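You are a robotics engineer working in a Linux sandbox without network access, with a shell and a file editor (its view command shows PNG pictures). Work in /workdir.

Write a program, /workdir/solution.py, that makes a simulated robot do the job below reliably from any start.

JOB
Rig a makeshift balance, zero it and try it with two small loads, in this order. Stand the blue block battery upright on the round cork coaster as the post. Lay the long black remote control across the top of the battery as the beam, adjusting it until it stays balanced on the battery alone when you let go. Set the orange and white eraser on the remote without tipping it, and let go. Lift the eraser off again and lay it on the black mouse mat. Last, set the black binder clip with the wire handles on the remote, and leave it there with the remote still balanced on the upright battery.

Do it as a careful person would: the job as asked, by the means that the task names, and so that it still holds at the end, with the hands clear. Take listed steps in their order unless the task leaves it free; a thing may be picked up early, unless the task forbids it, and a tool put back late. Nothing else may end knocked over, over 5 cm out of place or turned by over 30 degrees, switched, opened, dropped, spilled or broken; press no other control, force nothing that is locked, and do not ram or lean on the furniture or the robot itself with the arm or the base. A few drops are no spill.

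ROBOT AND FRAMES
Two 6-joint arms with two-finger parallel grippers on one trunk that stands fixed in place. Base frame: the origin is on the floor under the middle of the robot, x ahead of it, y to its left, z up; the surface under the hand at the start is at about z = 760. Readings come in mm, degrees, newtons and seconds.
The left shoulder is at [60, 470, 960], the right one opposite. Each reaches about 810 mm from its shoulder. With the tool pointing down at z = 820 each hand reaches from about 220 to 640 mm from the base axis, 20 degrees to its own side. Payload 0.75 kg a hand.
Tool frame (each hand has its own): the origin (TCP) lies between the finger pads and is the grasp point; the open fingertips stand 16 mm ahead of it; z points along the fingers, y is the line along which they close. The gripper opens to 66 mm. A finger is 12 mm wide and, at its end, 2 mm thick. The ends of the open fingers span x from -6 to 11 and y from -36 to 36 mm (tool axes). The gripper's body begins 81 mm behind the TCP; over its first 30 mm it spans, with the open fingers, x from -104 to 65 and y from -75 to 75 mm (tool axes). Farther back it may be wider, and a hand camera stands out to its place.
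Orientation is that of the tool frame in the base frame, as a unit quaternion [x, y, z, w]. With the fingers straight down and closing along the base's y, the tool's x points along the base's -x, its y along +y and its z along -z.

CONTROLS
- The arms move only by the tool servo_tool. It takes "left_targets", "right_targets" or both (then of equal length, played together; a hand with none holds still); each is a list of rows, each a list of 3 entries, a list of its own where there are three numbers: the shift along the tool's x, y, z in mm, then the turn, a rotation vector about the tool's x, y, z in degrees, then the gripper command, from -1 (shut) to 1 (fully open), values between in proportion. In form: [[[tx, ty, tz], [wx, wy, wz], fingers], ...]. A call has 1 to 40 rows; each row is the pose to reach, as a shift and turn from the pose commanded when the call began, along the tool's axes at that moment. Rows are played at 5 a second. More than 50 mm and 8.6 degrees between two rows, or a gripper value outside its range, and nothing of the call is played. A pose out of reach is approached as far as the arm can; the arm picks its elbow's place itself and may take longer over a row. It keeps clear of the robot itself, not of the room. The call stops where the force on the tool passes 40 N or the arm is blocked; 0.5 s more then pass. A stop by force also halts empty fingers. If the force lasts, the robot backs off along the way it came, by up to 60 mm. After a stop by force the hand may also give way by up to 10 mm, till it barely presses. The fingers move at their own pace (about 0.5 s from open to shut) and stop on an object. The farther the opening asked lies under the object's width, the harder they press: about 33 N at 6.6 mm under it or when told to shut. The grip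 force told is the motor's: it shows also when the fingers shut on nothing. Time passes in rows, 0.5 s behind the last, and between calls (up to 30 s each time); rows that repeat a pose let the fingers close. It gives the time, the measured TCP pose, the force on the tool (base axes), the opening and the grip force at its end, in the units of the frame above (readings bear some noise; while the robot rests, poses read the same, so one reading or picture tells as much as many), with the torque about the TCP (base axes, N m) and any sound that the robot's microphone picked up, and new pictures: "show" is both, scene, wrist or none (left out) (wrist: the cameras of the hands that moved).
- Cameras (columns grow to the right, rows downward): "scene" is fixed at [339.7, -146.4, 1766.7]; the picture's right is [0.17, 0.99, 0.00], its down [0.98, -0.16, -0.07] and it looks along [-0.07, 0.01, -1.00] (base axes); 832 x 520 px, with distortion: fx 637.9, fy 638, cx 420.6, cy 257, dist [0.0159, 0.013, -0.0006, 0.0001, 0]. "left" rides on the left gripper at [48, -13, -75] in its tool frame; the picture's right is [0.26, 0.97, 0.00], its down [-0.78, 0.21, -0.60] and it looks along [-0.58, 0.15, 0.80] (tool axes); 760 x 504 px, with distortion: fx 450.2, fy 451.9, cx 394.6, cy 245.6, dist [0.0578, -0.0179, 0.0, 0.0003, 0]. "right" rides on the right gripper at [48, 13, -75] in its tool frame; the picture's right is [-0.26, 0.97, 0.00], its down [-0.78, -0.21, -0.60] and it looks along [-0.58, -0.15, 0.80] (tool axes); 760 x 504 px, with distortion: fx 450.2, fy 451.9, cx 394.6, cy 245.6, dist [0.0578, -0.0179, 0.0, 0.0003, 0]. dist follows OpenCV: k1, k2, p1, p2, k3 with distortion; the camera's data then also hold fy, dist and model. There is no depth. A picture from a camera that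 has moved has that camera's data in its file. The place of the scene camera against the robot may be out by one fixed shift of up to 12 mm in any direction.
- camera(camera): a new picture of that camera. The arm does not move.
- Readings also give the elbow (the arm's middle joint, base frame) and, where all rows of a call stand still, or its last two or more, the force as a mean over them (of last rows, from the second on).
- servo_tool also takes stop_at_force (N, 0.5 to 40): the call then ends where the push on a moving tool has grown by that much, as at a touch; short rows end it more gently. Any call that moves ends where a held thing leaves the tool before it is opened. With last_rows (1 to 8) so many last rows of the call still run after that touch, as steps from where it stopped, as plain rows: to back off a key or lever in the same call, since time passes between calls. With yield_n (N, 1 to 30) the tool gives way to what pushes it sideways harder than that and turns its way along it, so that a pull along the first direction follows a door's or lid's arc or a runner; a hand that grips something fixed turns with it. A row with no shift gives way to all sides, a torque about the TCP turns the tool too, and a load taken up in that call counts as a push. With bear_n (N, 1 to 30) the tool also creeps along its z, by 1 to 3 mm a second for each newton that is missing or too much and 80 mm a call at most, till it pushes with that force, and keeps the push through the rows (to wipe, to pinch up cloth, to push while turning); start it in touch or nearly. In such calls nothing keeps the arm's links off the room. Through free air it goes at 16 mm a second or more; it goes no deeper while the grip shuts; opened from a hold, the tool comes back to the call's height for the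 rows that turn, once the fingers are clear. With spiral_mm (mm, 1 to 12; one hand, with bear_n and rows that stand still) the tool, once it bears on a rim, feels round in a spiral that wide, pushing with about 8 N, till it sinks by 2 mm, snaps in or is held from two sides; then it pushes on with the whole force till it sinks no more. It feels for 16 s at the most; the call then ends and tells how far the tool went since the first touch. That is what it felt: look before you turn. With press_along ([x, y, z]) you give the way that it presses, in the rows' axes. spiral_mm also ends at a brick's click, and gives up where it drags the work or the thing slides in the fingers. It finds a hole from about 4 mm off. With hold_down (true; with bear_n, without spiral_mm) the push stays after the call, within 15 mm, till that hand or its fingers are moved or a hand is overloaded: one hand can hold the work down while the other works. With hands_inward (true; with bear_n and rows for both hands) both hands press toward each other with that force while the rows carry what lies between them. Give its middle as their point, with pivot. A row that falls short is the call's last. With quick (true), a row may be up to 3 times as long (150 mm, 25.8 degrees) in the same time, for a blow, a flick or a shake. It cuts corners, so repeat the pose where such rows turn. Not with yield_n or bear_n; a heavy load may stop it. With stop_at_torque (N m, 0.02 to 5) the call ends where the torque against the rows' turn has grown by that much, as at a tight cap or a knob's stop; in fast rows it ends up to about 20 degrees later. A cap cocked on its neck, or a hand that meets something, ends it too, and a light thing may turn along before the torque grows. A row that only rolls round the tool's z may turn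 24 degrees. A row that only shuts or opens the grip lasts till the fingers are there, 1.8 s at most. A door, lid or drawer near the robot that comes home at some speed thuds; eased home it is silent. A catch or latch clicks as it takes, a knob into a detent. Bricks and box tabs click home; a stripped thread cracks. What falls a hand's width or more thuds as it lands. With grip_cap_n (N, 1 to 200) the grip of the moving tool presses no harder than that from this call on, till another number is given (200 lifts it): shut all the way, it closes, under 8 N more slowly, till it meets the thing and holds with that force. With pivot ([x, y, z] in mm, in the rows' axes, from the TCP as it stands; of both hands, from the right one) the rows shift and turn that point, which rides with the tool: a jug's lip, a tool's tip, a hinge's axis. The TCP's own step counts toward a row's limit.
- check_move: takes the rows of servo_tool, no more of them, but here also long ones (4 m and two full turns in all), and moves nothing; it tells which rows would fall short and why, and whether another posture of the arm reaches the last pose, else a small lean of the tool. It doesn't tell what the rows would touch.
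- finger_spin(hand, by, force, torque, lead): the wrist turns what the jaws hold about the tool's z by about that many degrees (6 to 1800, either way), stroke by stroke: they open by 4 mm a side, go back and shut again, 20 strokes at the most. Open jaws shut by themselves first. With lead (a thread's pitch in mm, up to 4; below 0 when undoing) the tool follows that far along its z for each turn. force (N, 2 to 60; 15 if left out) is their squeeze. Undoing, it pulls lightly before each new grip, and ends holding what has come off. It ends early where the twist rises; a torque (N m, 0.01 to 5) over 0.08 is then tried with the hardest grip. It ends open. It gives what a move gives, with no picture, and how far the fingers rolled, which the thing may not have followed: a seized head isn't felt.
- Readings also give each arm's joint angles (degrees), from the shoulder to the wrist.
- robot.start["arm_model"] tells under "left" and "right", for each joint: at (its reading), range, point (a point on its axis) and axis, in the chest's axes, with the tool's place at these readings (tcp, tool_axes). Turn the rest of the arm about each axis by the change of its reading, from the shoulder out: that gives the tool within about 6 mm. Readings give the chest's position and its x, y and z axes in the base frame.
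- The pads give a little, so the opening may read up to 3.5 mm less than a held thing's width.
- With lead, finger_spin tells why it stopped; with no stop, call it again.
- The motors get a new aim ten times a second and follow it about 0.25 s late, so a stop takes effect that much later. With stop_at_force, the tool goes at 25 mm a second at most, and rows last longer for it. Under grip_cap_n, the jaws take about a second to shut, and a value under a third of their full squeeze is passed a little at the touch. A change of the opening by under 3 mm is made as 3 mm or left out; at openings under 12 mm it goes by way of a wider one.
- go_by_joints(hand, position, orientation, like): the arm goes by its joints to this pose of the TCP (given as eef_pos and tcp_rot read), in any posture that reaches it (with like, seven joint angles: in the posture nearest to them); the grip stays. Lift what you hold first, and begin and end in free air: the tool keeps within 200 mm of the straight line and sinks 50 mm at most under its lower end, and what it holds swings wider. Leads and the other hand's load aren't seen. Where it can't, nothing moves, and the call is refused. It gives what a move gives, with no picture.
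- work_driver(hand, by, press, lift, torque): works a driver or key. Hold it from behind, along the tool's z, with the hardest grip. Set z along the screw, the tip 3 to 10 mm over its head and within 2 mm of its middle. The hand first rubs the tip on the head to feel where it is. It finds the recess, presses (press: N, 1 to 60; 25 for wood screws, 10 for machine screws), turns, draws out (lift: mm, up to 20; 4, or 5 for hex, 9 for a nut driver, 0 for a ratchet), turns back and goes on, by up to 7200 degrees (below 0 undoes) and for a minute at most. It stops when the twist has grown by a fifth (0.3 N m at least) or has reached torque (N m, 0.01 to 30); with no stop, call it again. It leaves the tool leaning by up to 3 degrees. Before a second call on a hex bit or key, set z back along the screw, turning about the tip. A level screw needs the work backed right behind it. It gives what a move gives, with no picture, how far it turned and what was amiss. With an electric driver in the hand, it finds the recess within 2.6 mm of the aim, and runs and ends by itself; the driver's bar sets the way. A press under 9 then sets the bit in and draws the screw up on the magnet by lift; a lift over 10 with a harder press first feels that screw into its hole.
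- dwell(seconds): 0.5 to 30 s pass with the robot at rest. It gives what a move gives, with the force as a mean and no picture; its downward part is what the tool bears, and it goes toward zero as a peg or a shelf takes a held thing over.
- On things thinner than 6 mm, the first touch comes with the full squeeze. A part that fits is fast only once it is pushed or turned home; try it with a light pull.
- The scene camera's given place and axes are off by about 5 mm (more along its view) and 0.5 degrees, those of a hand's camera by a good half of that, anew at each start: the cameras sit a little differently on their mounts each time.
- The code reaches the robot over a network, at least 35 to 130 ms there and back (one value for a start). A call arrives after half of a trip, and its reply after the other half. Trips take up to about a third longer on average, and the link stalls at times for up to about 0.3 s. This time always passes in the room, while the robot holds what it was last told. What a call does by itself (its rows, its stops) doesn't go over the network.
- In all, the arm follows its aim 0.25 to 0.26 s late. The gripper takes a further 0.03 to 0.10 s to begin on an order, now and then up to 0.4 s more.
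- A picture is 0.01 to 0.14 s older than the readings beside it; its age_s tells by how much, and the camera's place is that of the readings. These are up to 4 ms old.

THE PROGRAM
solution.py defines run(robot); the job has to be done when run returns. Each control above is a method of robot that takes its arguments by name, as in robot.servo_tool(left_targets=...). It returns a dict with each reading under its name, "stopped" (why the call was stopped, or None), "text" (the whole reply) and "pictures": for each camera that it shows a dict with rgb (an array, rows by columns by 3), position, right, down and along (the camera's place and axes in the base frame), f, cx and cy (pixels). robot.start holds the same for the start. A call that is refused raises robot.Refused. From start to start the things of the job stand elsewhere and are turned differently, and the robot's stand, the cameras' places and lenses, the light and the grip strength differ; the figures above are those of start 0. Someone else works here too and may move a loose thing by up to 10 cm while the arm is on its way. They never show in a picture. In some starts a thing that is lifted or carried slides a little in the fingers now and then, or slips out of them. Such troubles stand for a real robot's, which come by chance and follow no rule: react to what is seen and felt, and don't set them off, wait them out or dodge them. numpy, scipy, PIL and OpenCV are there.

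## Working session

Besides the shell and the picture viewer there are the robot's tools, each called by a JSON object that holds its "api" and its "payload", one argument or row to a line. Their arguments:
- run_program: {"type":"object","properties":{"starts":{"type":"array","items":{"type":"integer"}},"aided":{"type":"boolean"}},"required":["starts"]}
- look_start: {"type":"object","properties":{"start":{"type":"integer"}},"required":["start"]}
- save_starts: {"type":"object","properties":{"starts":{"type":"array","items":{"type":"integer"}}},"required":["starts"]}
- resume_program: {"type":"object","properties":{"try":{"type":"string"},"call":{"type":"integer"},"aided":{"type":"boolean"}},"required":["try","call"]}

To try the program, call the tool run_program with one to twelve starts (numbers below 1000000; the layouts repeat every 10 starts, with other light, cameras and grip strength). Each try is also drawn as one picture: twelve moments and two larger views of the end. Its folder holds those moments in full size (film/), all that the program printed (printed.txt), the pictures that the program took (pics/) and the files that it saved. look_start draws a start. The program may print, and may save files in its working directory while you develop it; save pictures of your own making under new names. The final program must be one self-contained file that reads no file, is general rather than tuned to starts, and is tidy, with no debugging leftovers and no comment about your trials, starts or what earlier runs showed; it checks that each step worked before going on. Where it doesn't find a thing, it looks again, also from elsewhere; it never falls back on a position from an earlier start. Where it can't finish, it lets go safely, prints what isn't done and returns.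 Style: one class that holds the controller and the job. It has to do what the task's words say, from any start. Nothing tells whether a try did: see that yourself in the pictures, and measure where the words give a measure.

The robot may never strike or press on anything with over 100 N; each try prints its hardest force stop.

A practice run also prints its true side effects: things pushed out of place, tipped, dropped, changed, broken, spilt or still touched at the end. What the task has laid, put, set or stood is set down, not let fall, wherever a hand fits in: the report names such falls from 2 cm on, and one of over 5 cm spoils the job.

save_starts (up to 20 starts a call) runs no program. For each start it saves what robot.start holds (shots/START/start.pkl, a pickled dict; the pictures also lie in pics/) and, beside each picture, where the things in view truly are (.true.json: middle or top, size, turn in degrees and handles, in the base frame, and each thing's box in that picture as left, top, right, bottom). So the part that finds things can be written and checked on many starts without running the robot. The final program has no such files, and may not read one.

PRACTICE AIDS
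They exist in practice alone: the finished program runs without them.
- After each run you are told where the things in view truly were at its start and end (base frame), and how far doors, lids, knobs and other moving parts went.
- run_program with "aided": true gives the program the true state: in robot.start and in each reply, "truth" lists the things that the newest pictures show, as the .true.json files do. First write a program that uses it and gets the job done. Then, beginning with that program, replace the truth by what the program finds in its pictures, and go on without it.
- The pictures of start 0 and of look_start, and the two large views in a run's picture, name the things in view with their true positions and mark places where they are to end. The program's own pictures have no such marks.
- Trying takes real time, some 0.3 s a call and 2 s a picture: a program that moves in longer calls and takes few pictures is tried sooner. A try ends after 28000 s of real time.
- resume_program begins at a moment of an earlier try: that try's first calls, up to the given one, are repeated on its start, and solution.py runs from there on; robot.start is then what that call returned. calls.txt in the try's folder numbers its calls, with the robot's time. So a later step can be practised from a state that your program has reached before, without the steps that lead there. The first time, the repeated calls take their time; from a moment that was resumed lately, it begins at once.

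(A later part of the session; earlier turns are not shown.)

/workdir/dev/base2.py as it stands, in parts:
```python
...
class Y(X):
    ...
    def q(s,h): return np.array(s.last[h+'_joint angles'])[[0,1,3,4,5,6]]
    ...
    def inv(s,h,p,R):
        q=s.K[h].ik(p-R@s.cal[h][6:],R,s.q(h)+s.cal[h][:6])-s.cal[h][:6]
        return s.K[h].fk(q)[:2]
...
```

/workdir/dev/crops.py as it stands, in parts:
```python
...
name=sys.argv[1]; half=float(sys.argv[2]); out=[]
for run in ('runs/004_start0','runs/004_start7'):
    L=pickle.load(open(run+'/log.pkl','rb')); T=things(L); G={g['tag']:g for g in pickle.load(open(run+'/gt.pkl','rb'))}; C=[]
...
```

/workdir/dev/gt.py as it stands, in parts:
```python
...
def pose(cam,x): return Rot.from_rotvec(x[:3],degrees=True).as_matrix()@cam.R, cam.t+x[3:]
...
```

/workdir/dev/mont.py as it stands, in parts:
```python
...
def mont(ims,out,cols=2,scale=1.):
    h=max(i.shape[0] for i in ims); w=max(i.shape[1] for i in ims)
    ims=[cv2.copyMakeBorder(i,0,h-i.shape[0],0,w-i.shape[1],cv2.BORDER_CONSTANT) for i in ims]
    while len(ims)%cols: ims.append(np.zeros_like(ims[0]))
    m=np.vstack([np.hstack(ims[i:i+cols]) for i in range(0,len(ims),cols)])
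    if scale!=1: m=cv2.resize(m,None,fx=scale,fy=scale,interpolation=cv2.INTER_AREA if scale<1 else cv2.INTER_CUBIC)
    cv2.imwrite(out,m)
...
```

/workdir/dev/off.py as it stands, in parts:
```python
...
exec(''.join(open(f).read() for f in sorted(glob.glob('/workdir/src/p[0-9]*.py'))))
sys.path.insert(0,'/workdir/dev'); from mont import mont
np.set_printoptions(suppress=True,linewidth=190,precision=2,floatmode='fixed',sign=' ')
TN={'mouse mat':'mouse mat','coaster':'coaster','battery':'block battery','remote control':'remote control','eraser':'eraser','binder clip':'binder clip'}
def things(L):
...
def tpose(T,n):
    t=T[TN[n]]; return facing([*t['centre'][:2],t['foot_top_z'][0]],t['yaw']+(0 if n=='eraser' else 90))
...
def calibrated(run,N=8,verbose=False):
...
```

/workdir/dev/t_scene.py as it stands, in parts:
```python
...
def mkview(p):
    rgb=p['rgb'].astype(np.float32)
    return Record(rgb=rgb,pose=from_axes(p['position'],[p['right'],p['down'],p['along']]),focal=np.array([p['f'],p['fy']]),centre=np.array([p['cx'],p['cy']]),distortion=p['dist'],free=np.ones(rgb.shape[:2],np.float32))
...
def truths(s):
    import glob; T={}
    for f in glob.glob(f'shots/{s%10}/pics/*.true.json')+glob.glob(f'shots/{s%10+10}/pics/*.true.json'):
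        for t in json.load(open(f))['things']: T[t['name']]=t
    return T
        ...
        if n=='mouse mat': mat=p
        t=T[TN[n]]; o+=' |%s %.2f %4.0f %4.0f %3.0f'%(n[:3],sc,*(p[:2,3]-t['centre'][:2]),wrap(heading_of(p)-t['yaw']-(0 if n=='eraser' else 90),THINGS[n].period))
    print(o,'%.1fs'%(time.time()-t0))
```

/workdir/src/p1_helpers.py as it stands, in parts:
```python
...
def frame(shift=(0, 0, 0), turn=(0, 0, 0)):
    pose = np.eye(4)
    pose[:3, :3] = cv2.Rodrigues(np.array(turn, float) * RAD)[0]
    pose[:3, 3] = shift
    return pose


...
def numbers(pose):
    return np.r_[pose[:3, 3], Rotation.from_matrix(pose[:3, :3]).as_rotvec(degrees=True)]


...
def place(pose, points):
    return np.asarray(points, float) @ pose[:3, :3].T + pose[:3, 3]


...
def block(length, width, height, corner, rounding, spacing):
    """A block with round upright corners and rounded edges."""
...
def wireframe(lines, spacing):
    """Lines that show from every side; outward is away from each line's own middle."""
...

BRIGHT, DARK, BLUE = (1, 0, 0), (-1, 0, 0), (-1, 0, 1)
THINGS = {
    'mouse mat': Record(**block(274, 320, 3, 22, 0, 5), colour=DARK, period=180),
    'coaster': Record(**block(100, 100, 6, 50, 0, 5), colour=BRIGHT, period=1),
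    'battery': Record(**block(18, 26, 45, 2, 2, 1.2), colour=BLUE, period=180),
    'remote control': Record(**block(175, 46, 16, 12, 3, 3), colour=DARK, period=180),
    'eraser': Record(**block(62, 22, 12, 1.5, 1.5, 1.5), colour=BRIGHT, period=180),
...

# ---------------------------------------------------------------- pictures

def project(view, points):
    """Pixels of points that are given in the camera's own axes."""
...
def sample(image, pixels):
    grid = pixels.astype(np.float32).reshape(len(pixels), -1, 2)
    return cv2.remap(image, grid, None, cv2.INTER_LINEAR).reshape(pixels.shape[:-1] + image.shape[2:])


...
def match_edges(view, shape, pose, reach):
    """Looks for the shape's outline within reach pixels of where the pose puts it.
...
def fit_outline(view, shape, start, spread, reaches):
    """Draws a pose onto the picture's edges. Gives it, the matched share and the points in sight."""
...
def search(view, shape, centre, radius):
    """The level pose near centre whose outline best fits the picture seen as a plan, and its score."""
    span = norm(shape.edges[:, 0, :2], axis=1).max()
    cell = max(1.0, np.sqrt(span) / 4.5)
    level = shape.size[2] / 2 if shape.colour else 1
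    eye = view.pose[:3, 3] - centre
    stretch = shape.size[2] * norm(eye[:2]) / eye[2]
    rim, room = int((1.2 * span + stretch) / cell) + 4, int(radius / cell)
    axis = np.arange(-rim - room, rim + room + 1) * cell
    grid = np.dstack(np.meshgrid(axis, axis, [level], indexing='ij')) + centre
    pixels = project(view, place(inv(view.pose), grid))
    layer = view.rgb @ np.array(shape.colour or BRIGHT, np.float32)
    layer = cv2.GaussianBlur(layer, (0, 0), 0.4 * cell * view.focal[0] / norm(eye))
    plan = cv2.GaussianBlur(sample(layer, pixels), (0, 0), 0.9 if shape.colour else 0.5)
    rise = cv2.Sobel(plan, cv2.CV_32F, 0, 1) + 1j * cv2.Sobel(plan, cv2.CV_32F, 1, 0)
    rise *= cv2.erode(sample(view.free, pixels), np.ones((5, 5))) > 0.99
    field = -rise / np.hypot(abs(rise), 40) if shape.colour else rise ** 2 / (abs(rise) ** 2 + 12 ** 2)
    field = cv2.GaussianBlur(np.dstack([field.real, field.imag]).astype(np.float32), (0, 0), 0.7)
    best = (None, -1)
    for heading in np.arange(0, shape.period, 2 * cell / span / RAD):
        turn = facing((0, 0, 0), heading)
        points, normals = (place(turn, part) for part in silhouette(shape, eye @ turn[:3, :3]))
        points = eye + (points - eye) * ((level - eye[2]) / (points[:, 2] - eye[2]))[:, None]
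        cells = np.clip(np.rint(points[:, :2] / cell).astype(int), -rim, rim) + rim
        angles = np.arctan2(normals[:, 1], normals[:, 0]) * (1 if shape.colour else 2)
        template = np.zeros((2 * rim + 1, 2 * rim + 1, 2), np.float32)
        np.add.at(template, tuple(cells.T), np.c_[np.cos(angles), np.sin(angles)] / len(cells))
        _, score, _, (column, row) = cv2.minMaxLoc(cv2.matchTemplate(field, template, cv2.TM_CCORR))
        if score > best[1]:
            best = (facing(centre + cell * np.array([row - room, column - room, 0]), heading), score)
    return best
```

View /tmp/m.png

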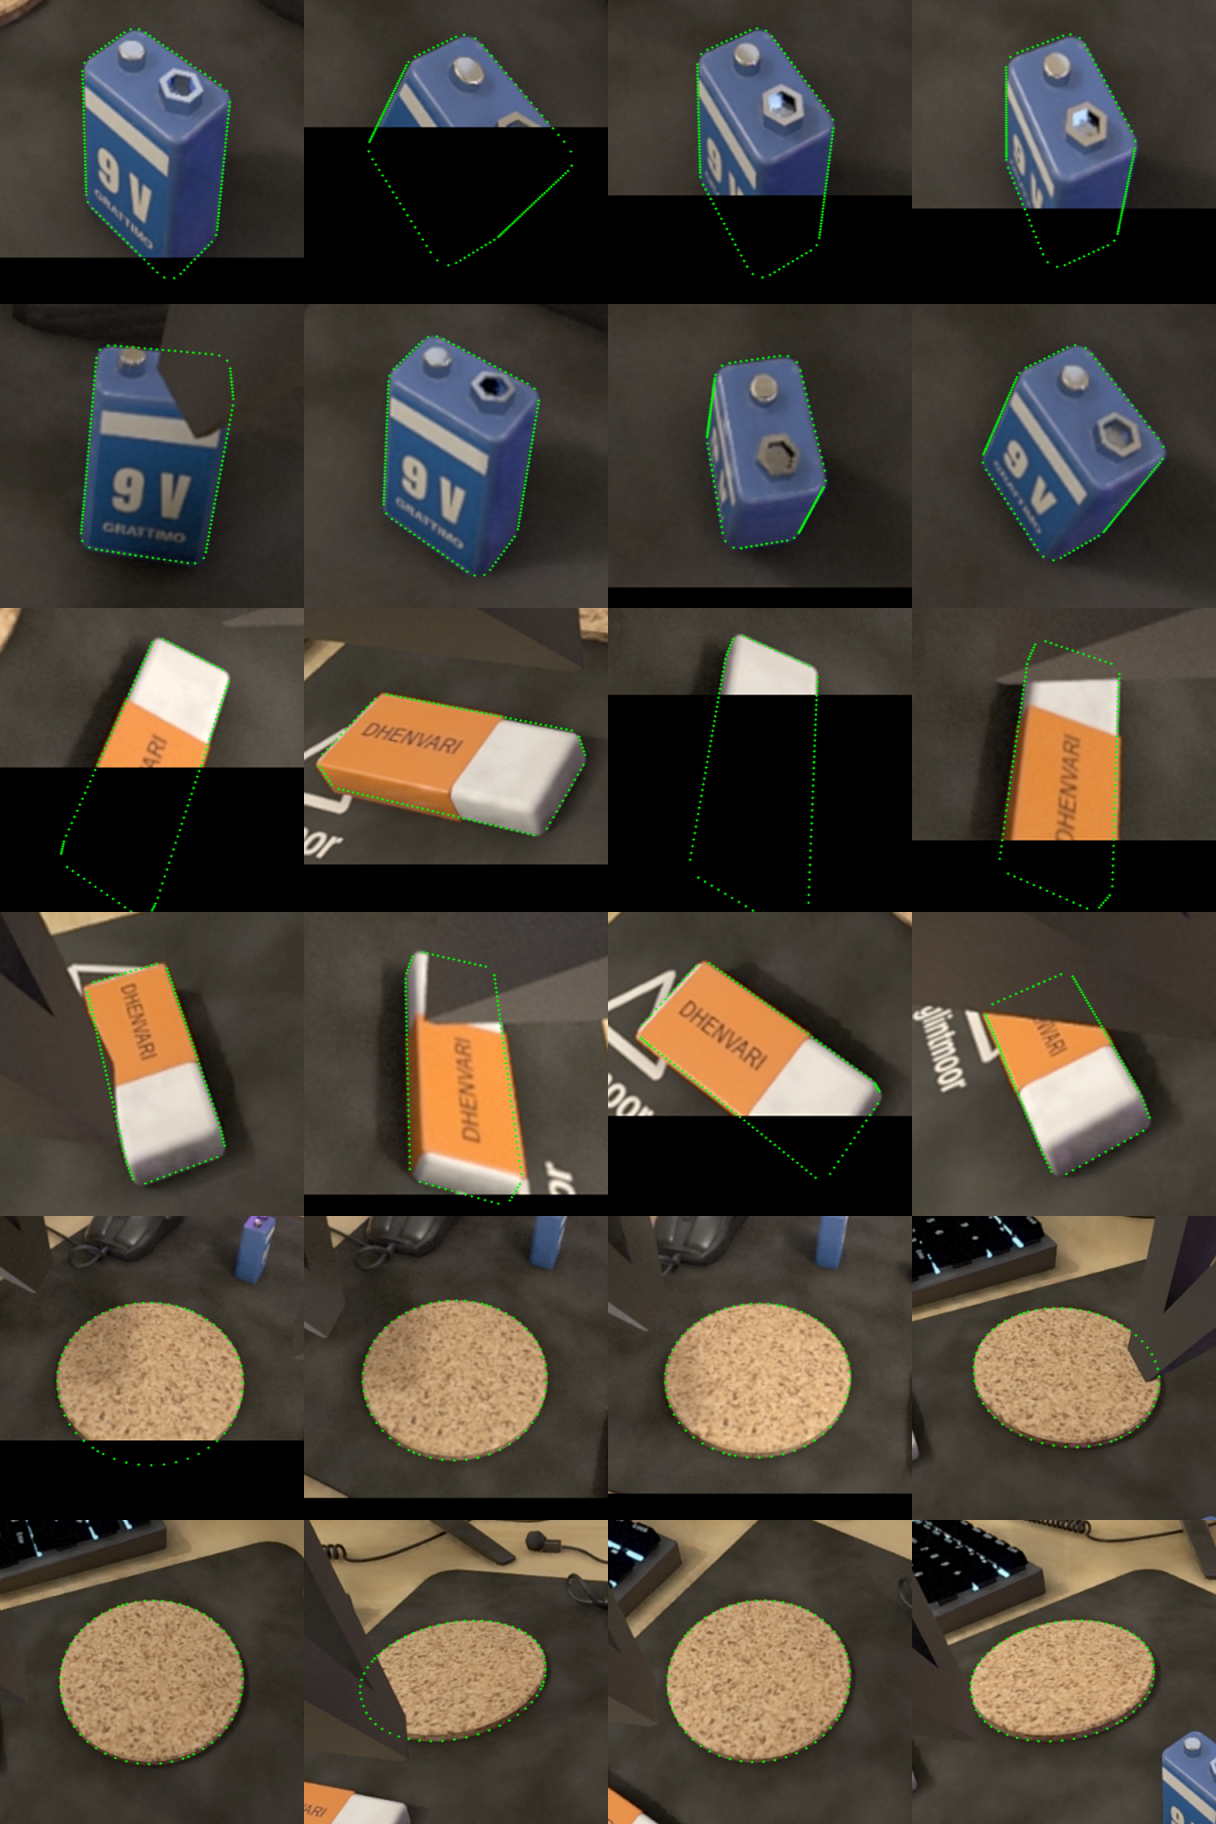

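```bash
cd /workdir; cat > dev/clipgeo.py <<'E'
import sys; sys.path.insert(0,'/workdir/dev')
from off import *
out=[]; keep=[]
for run in ('runs/004_start0','runs/004_start7'):
    job,T,V=calibrated(run,20); V=job.survey_views
    off=job.poses['coaster'][:3,3]-tpose(T,'coaster')[:3,3]; p0=frame(off)@tpose(T,'binder clip')
    V=[v for v in V if all(sample(v.free,project(v,place(inv(v.pose)@p0,[[-26,-16,0],[-26,16,0],[26,0,0],[-20,16,17],[-20,-16,17],[0,16,0],[0,-16,0]])))>.9)]
    V.sort(key=lambda v:norm(v.pose[:3,3]-p0[:3,3])); print(len(V)); keep+=[(v,p0) for v in V]
    for v in V[:6]:
        X,Y=np.meshgrid(np.arange(-40,35,.2),np.arange(-30,30,.2)); im=sample(v.rgb,project(v,place(inv(v.pose)@p0,np.dstack([X,Y,X*0+1]))))
        im=np.ascontiguousarray(np.clip(im[...,::-1]*2.2,0,255).astype(np.uint8))
        for x in range(-30,35,10):
            for y in range(-20,30,10): cv2.circle(im,((x+40)*5,(y+30)*5),1,(0,255,0),-1)
        cv2.putText(im,str((inv(p0)@v.pose)[:3,3].round().astype(int)),(3,14),0,.5,(0,255,255)); out.append(im)
mont(out,'/tmp/m.png',4)
for v,p in keep: v.arm=None
pickle.dump(keep,open('/tmp/clipviews.pkl','wb'))
E
python3 dev/clipgeo.py
```

```text
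3
4
```

View /tmp/m.png

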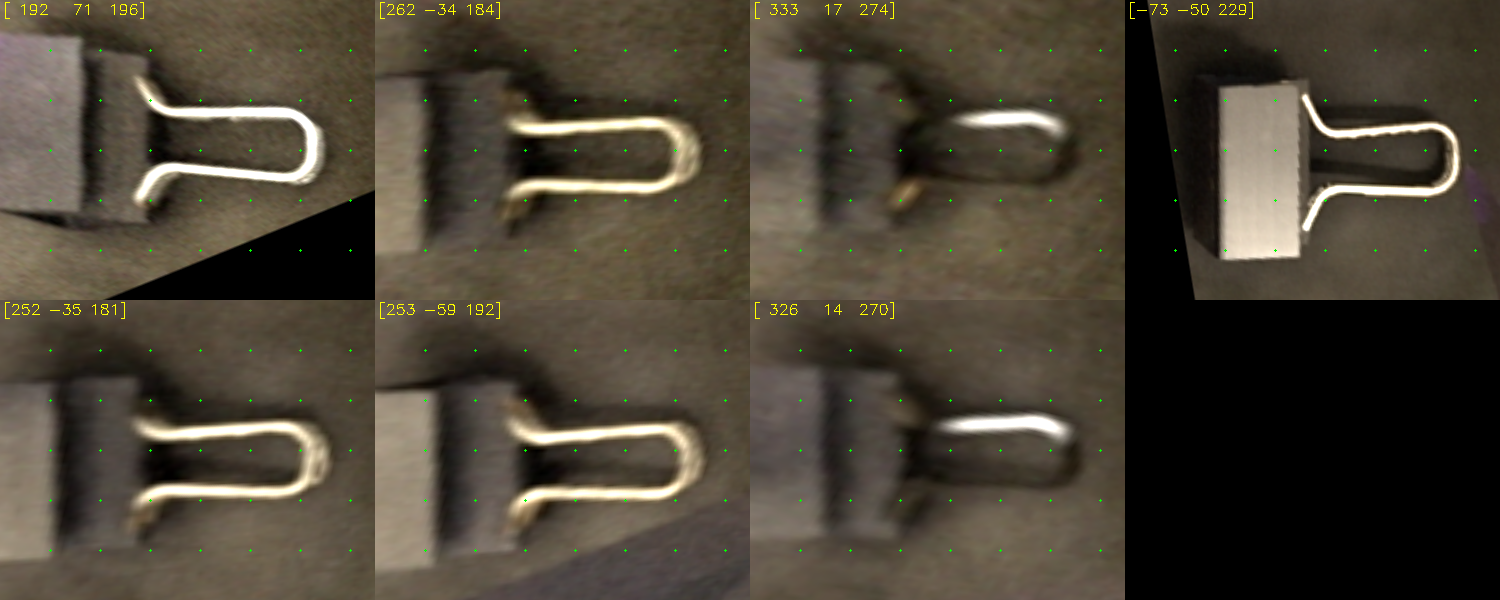

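```bash
cd /workdir; python3 - <<'E'
import pickle,numpy as np
st=pickle.load(open('shots/0/start.pkl','rb')); m=st['arm_model']['left']
for k,v in m.items(): print(k,v)
print([k for k in st])
L=pickle.load(open('runs/007_start0/log.pkl','rb'))
for d in L:
    if d.get('sound') or 'sound' in d: print(d['sound'])
L=pickle.load(open('runs/009_start0/log.pkl','rb'))
print({k for d in L for k in d})
for d in L:
    for k in d:
        if 'sound' in k or 'hear' in k: print(k,d[k])
E
python3 - <<'E'
import sys; sys.path.insert(0,'/workdir/dev')
import os; os.chdir('/workdir')
from off import *
from t_scene import mkview,truths
out=[]
for s in (3,6,9,13,16,17,10,5):
    st=pickle.load(open(f'shots/{s}/start.pkl','rb')); v=mkview(st['pictures']['scene']); T=truths(s)
    p=tpose(T,'remote control'); q,sc=search(v,THINGS['remote control'],p[:3,3],30); p[:3,3]=q[:3,3]
    X,Y=np.meshgrid(np.arange(-95,95,.25),np.arange(-30,30,.25)); im=sample(v.rgb,project(v,place(inv(v.pose)@p,np.dstack([X,Y,X*0+16]))))
    r=im[...,0]-1.5*im[...,1]; i=np.unravel_index(r.argmax(),r.shape); print(s,X[i],Y[i],im[i],r.max())
    out.append(im[...,::-1].astype(np.uint8))
mont(out,'/tmp/m.png',2)
E
```

```text
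at [55.02, 31.66, 0.0, 55.17, 0.12, 94.0, 54.91]
range [[-175.0, 175.0], [-104.0, 70.0], [0.0, 0.0], [2.0, 178.0], [-175.0, 175.0], [-105.0, 126.0], [-175.0, 175.0]]
point [[60.0, 470.0, -48.0], [60.0, 470.0, 0.0], [60.0, 470.0, 0.0], [179.3, 299.4, 224.1], [293.8, 135.8, 235.1], [351.0, 54.0, 240.7], [350.0, 55.1, 135.9]]
axis [[0.0, 0.0, -1.0], [0.8194, 0.5732, 0.0], [0.0, 0.0, 0.0], [0.8194, 0.5732, 0.0], [-0.5724, 0.8181, -0.0553], [0.8195, 0.5731, -0.002], [0.01, -0.0107, 0.9999]]
slides [False, False, False, False, False, False, False]
tcp [349.1, 56.1, 40.9]
tool_axes [[-1.0, 0.0012, 0.0092], [0.0013, 0.9999, 0.0107], [-0.0092, 0.0107, -0.9999]]
['stopped', 'text', 'clock', 'left_eef_pos', 'left_tcp_rot', 'left_contact_force', 'left_ft_torque', 'left_finger_gap', 'left_grip_force', 'left_joint angles', 'left_elbow', 'right_eef_pos', 'right_tcp_rot', 'right_contact_force', 'right_ft_torque', 'right_finger_gap', 'right_grip_force', 'right_joint angles', 'right_elbow', 'chest position', 'chest axes', 'pictures', 'arm_model']
{'right_grip_force', 'right_elbow', 'pictures', 'right_mean force', 'left_finger_gap', 'chest position', 'left_elbow', "right joints allow a turn about the tool's z of", 'arm_model', 'text', 'chest axes', 'tag', 'clock', 'truth', 'right_tcp_rot', 'cmd', 'left_grip_force', 'right_finger_gap', 'left_contact_force', 'left_joint angles', 'right_eef_pos', 'left_ft_torque', 'left_eef_pos', "left joints allow a turn about the tool's z of", 'left_tcp_rot', 'right_joint angles', 'right_ft_torque', 'left_mean force', 'stopped', 'taken', 'right_contact_force'}
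3 75.0 12.25 [ 159.4   46.8   36.0] 89.21924
6 64.5 12.5 [ 172.8   47.8   39.8] 101.1416
9 66.75 25.25 [ 155.6   75.7   67.7] 41.987305
13 68.5 12.25 [ 197.6   61.5   49.3] 105.42578
16 65.25 12.5 [ 167.9   53.0   42.6] 88.359375
17 74.25 14.0 [ 152.5   69.4   61.5] 48.34375
10 71.75 11.25 [ 159.0   53.0   51.0] 79.5
5 63.25 12.25 [ 153.0   44.2   39.2] 86.708984
```

```bash
cd /workdir; python3 - <<'E'
import re
s=open('src/p1_helpers.py').read()
a=s.index("BRIGHT, DARK, BLUE"); b=s.index("# ---------------------------------------------------------------- pictures")
s=s[:a]+'''def clip_lines():
    """The binder clip: its top plate, its jaws' lip and the wire handle."""
    def mirrored(half):
        return half + [(x, -y, z) for x, y, z in half[::-1]]
    return [mirrored([(-9.6, 0, 17), (-9.6, 16, 17), (5.6, 16, 14.2), (5.6, 0, 14.2)]),
            mirrored([(9.8, 16, 6.6)]),
            mirrored([(9, 13, 7.5), (14, 5.5, 6.5), (37, 6.5, 2), (40, 4.5, 1.5), (41, 0, 1.3)])]


BRIGHT, DARK, BLUE, RED = (1, 0, 0), (-1, 0, 0), (-1, 0, 1), (1, -1.5, 0)
MAT, COASTER, BATTERY, REMOTE, ERASER, CLIP = 'mouse mat', 'coaster', 'battery', 'remote control', 'eraser', 'binder clip'
THINGS = {
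    MAT: Record(**block(274, 320, 3, 22, 0, 5), colour=DARK, period=180, spot=None),
    COASTER: Record(**block(100, 100, 6, 50, 0.4, 4), colour=BRIGHT, period=1, spot=None),
    BATTERY: Record(**block(17.7, 26.6, 45.2, 2.8, 2, 1.2), colour=BLUE, period=180, spot=(BLUE, (0, 0, 23)), grip=26, top=48.5),
    REMOTE: Record(**block(175, 46, 16, 12, 3, 3), colour=DARK, period=360, spot=(RED, (70, 12, 17)), grip=6.5, top=17),
    ERASER: Record(**block(62, 22.3, 12, 1.6, 1.6, 1.5), colour=BRIGHT, period=180, spot=(RED, (0, 0, 12)), grip=4.5, top=12),
    CLIP: Record(**wireframe(clip_lines(), 1.2), size=np.array([21, 32, 17]), colour=None, period=360, spot=None, grip=5.5, top=17),
}


'''+s[b:]
s=s.replace('''    field = cv2.GaussianBlur(np.dstack([field.real, field.imag]).astype(np.float32), (0, 0), 0.7)
''','''    tint, spot = shape.spot or ((0, 0, 0), None)
    tinted = np.clip((sample(view.rgb, pixels) @ np.array(tint, np.float32) - 10) / 25, 0, 1)
    field = np.dstack([field.real, field.imag, cv2.dilate(tinted, np.ones((3, 3)))])
    field = cv2.GaussianBlur(field.astype(np.float32), (0, 0), 0.7)
''')
s=s.replace('''        points = eye + (points - eye) * ((level''','''        weights = np.zeros((len(points), 3))
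        angles = np.arctan2(normals[:, 1], normals[:, 0]) * (1 if shape.colour else 2)
        weights[:, :2] = np.c_[np.cos(angles), np.sin(angles)] / len(points)
        if spot:
            points, weights = np.vstack([points, place(turn, spot)]), np.vstack([0.7 * weights, (0, 0, 0.3)])
        points = eye + (points - eye) * ((level''')
s=s.replace('''        angles = np.arctan2(normals[:, 1], normals[:, 0]) * (1 if shape.colour else 2)
        template = np.zeros((2 * rim + 1, 2 * rim + 1, 2), np.float32)
        np.add.at(template, tuple(cells.T), np.c_[np.cos(angles), np.sin(angles)] / len(cells))
''','''        template = np.zeros((2 * rim + 1, 2 * rim + 1, 3), np.float32)
        np.add.at(template, tuple(cells.T), weights)
''')
s=s.replace("level = shape.size[2] / 2 if shape.colour else 1","level = shape.size[2] / 2")
open('src/p1_helpers.py','w').write(s)
E
sed -i "s/t\['centre'\]\[:2\]),wrap/t['centre'][:2]),wrap/" dev/t_scene.py; python3 dev/t_scene.py
cat > dev/t_clip.py <<'E'
import sys; sys.path.insert(0,'/workdir/dev')
from off import *
for run in sys.argv[1:]:
    job,T,V=calibrated(run,8)
    off=job.poses['coaster'][:3,3]-tpose(T,'coaster')[:3,3]; p0=frame(off)@tpose(T,'binder clip')@frame((-15,0,0))
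    for v in V:
        vis=match_edges(v,THINGS[CLIP],p0,3)[2]/len(THINGS[CLIP].edges)
        t0=time.time(); p,sc=search(v,THINGS[CLIP],p0[:3,3]+[40,30,0],130); t1=time.time()-t0
        q,sh,n=fit_outline(v,THINGS[CLIP],p,(4,4,.01,.01,.01,8),(6,4,3,3))
        if vis>.6: print(v.tag,'vis %.2f d %3.0f score %.2f'%(vis,norm(v.pose[:3,3]-p0[:3,3]),sc),numbers(inv(p0)@p)[[0,1,5]],numbers(inv(p0)@q)[[0,1,5]],'%.2f %.1fs'%(sh,t1))
        else: print('(%.2f %.2f)'%(sc,sh),end='')
E
python3 dev/t_clip.py runs/004_start0 runs/004_start7
```

```text
 0 |mou 0.84  -10  -12   0 |coa 0.98  -12  -10   0 |bat 0.87   -9  -14   9 |rem 0.62  -14   -8  -0 |era 0.97  -12  -11   2 |bin 0.55  -13  -27   1 4.9s
 1 |mou 0.70   15    1  -1 |coa 0.86   12   -2   0 |bat 0.83   12   -5   0 |rem 0.70   13    2   4 |era 0.97   11   -1  -3 |bin 0.50   10  -16   1 6.4s
 2 |mou 0.97   -1  -15   0 |coa 0.98   -2  -15   0 |bat 0.86   -3  -16   0 |rem 0.52  124 -193 -93 |era 0.96   -3  -15   2 |bin 0.53   -5  -29   1 4.9s
 3 |mou 0.80    2   17   1 |coa 0.63    1   15   0 |bat 0.88    0   15   0 |rem 0.94   -0   16  -1 |era 0.95    0   15  -3 |bin 0.50    4  139 -90 6.5s
 4 |mou 0.79   -1    8   0 |coa 0.98   -1    8   0 |bat 0.83   -1    8  -1 |rem 0.81    1    9  -2 |era 0.96   -1    7   2 |bin 0.51    0   -5  -3 5.3s
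 5 |mou 0.77   -5  -14   1 |coa 0.98   -5  -14   0 |bat 0.86   -5  -16   0 |rem 0.92   -6  -14   2 |era 0.96   -5  -15   2 |bin 0.52   -7  -30   1 7.3s
 6 |mou 0.81   -8   14   1 |coa 0.98  -10   14   0 |bat 0.77   -8   13  -1 |rem 0.97   -9   14  -0 |era 0.95   -9   14  -3 |bin 0.48  -10   -0   1 5.7s
 7 |mou 0.97   12    5  -1 |coa 0.98   13    5   0 |bat 0.82   10    3  -1 |rem 0.72   16    8   2 |era 0.98   10    4   2 |bin 0.47   11  -10  -3 5.2s
 8 |mou 0.95    3    5   0 |coa 0.98    1    3   0 |bat 0.75    2    6   0 |rem 0.77    5    3   0 |era 0.97    1    2   2 |bin 0.49  263  134 -140 5.1s
 9 |mou 0.95   18   10   0 |coa 0.98   16   10   0 |bat 0.84   15    9   0 |rem 0.66   22   10   6 |era 0.97   14   10   2 |bin 0.55   16   -4   1 6.6s
10 |mou 0.84   -1    4   1 |coa 0.73    1    4   0 |bat 0.91    0    2   0 |rem 0.96   -1    6  -0 |era 0.95   -0    4  -3 |bin 0.57   -2  -10  -3 6.0s
11 |mou 0.76   18    1   0 |coa 0.99   15    1   0 |bat 0.89   15    0  -1 |rem 0.76   17    4   4 |era 0.98   14    1   2 |bin 0.54   15  -13   1 5.6s
12 |mou 0.96    6   -8   1 |coa 0.98    1   -7   0 |bat 0.82    2   -9  -1 |rem 0.76   -1   -4   1 |era 0.97    0   -8   2 |bin 0.46    0  -23   1 7.3s
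13 |mou 0.74   12   10   0 |coa 0.99   10   12   0 |bat 0.85   10   10  -1 |rem 0.93   10   11  -1 |era 0.96   10   11  -3 |bin 0.59    7   -4  -3 7.3s
14 |mou 0.77    8    8   0 |coa 0.73    9    8   0 |bat 0.85    7    8   0 |rem 0.74    8    7   1 |era 0.97    8    7   2 |bin 0.58    7   -7  -3 7.3s
15 |mou 0.96    2    5   0 |coa 0.98    3    5   0 |bat 0.83    2    3   0 |rem 0.86    4    6  -1 |era 0.96    2    6   2 |bin 0.61   -0  -11   1 5.9s
16 |mou 0.85    1   -5   0 |coa 0.77    3   -6   0 |bat 0.80    1   -8  -1 |rem 0.90    4   -5  -0 |era 0.97    2   -6  -3 |bin 0.58   -1  -21  -3 6.2s
17 |mou 0.81    3    5   1 |coa 0.98    3    8   0 |bat 0.88    2    7   0 |rem 0.74    4   14   2 |era 0.96    3    8  -3 |bin 0.53   -0   -7  -3 5.0s
18 |mou 0.91   -4   -2   0 |coa 0.98   -5   -2   0 |bat 0.91   -4   -5   0 |rem 0.73   -3   -3   0 |era 0.97   -4   -3  -3 |bin 0.49  257  129 -136 6.6s
19 |mou 0.87   -1   -5   0 |coa 0.98   -2   -4   0 |bat 0.80   -2   -4  -1 |rem 0.72    4   -2   6 |era 0.79   -3   -4   2 |bin 0.55   -3  -20  -3 5.0s
(0.43 0.27)(0.37 0.34)(0.38 0.42)L3 vis 0.98 d 345 score 0.48 [ 0.12 -0.16 -2.51] [ 0.87  0.49 -0.72] 0.75 0.7s
(0.46 0.39)(0.39 0.35)(0.46 0.27)L7 vis 0.84 d 395 score 0.46 [ 0.12  1.26 -2.51] [ 0.82  0.11 -2.47] 0.72 0.6s
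L8 vis 1.00 d 335 score 0.52 [-1.30  2.69 -2.51] [ 0.94  0.80 -1.05] 0.72 0.7s
(0.39 0.51)L10 vis 0.60 d 266 score 0.35 [  78.38 -105.45 -171.61] [  77.52 -106.47 -172.00] 0.37 0.7s
(0.44 0.20)(0.42 0.47)L13 vis 1.00 d 443 score 0.43 [-53.95 -89.80  92.94] [-53.01 -90.25  92.16] 0.47 0.7s
(0.40 0.25)(0.35 0.34)L16 vis 0.79 d 258 score 0.38 [ 0.12 -1.58  1.47] [ 1.10  1.11 -1.92] 0.62 0.7s
(0.42 0.33)L18 vis 1.00 d 295 score 0.57 [ 0.12  2.69 -2.51] [ 1.29  1.23 -0.36] 0.73 0.7s
L19 vis 0.77 d 326 score 0.42 [142.41  -4.43 -86.02] [143.24  -4.82 -89.93] 0.30 0.7s
(0.39 0.28)(0.38 0.32)(0.35 0.23)(0.39 0.27)(0.35 0.25)(0.34 0.32)(0.32 0.34)(0.41 0.39)(0.42 0.30)(0.42 0.25)(0.35 0.26)(0.40 0.32)(0.38 0.29)(0.41 0.29)(0.46 0.27)(0.37 0.25)(0.43 0.24)(0.45 0.45)(0.45 0.25)(0.38 0.29)(0.40 0.27)(0.35 0.25)(0.40 0.27)L3 vis 1.00 d 335 score 0.58 [ 0.12  2.69 -2.51] [ 1.49  1.21 -0.95] 0.79 0.8s
(0.44 0.34)(0.41 0.36)(0.39 0.43)(0.37 0.40)L8 vis 1.00 d 325 score 0.58 [ 0.12  4.11 -2.51] [ 2.21  1.81  0.88] 0.81 0.7s
(0.41 0.32)(0.35 0.19)(0.44 0.24)(0.43 0.42)L13 vis 1.00 d 435 score 0.44 [-53.95 -88.38  92.94] [-51.57 -88.80  89.06] 0.44 0.6s
(0.39 0.41)(0.35 0.41)L16 vis 0.62 d 251 score 0.39 [ -66.76 -112.57  -86.02] [ -61.66 -112.47  -84.55] 0.26 1.0s
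(0.39 0.21)L18 vis 0.92 d 290 score 0.50 [ 1.54  2.69 -6.48] [ 1.86  1.17 -2.52] 0.72 0.8s
L19 vis 0.86 d 323 score 0.43 [ 0.12  2.69 -6.48] [ 0.90  1.21 -2.10] 0.73 0.9s
(0.41 0.30)(0.37 0.31)(0.37 0.40)(0.38 0.44)(0.34 0.27)(0.36 0.27)(0.39 0.19)R7 vis 0.97 d 241 score 0.62 [-1.30  4.11 -2.51] [ 0.24  1.62 -0.37] 0.85 0.6s
(0.42 0.25)(0.40 0.26)(0.37 0.34)(0.48 0.38)(0.43 0.26)(0.44 0.26)(0.48 0.26)(0.37 0.26)(0.40 0.27)(0.44 0.40)R18 vis 0.73 d 224 score 0.44 [136.72  -4.43 -90.00] [136.68  -5.59 -90.30] 0.23 0.5s
(0.37 0.21)<string>:197: RuntimeWarning: divide by zero encountered in divide
<string>:197: RuntimeWarning: invalid value encountered in multiply
```

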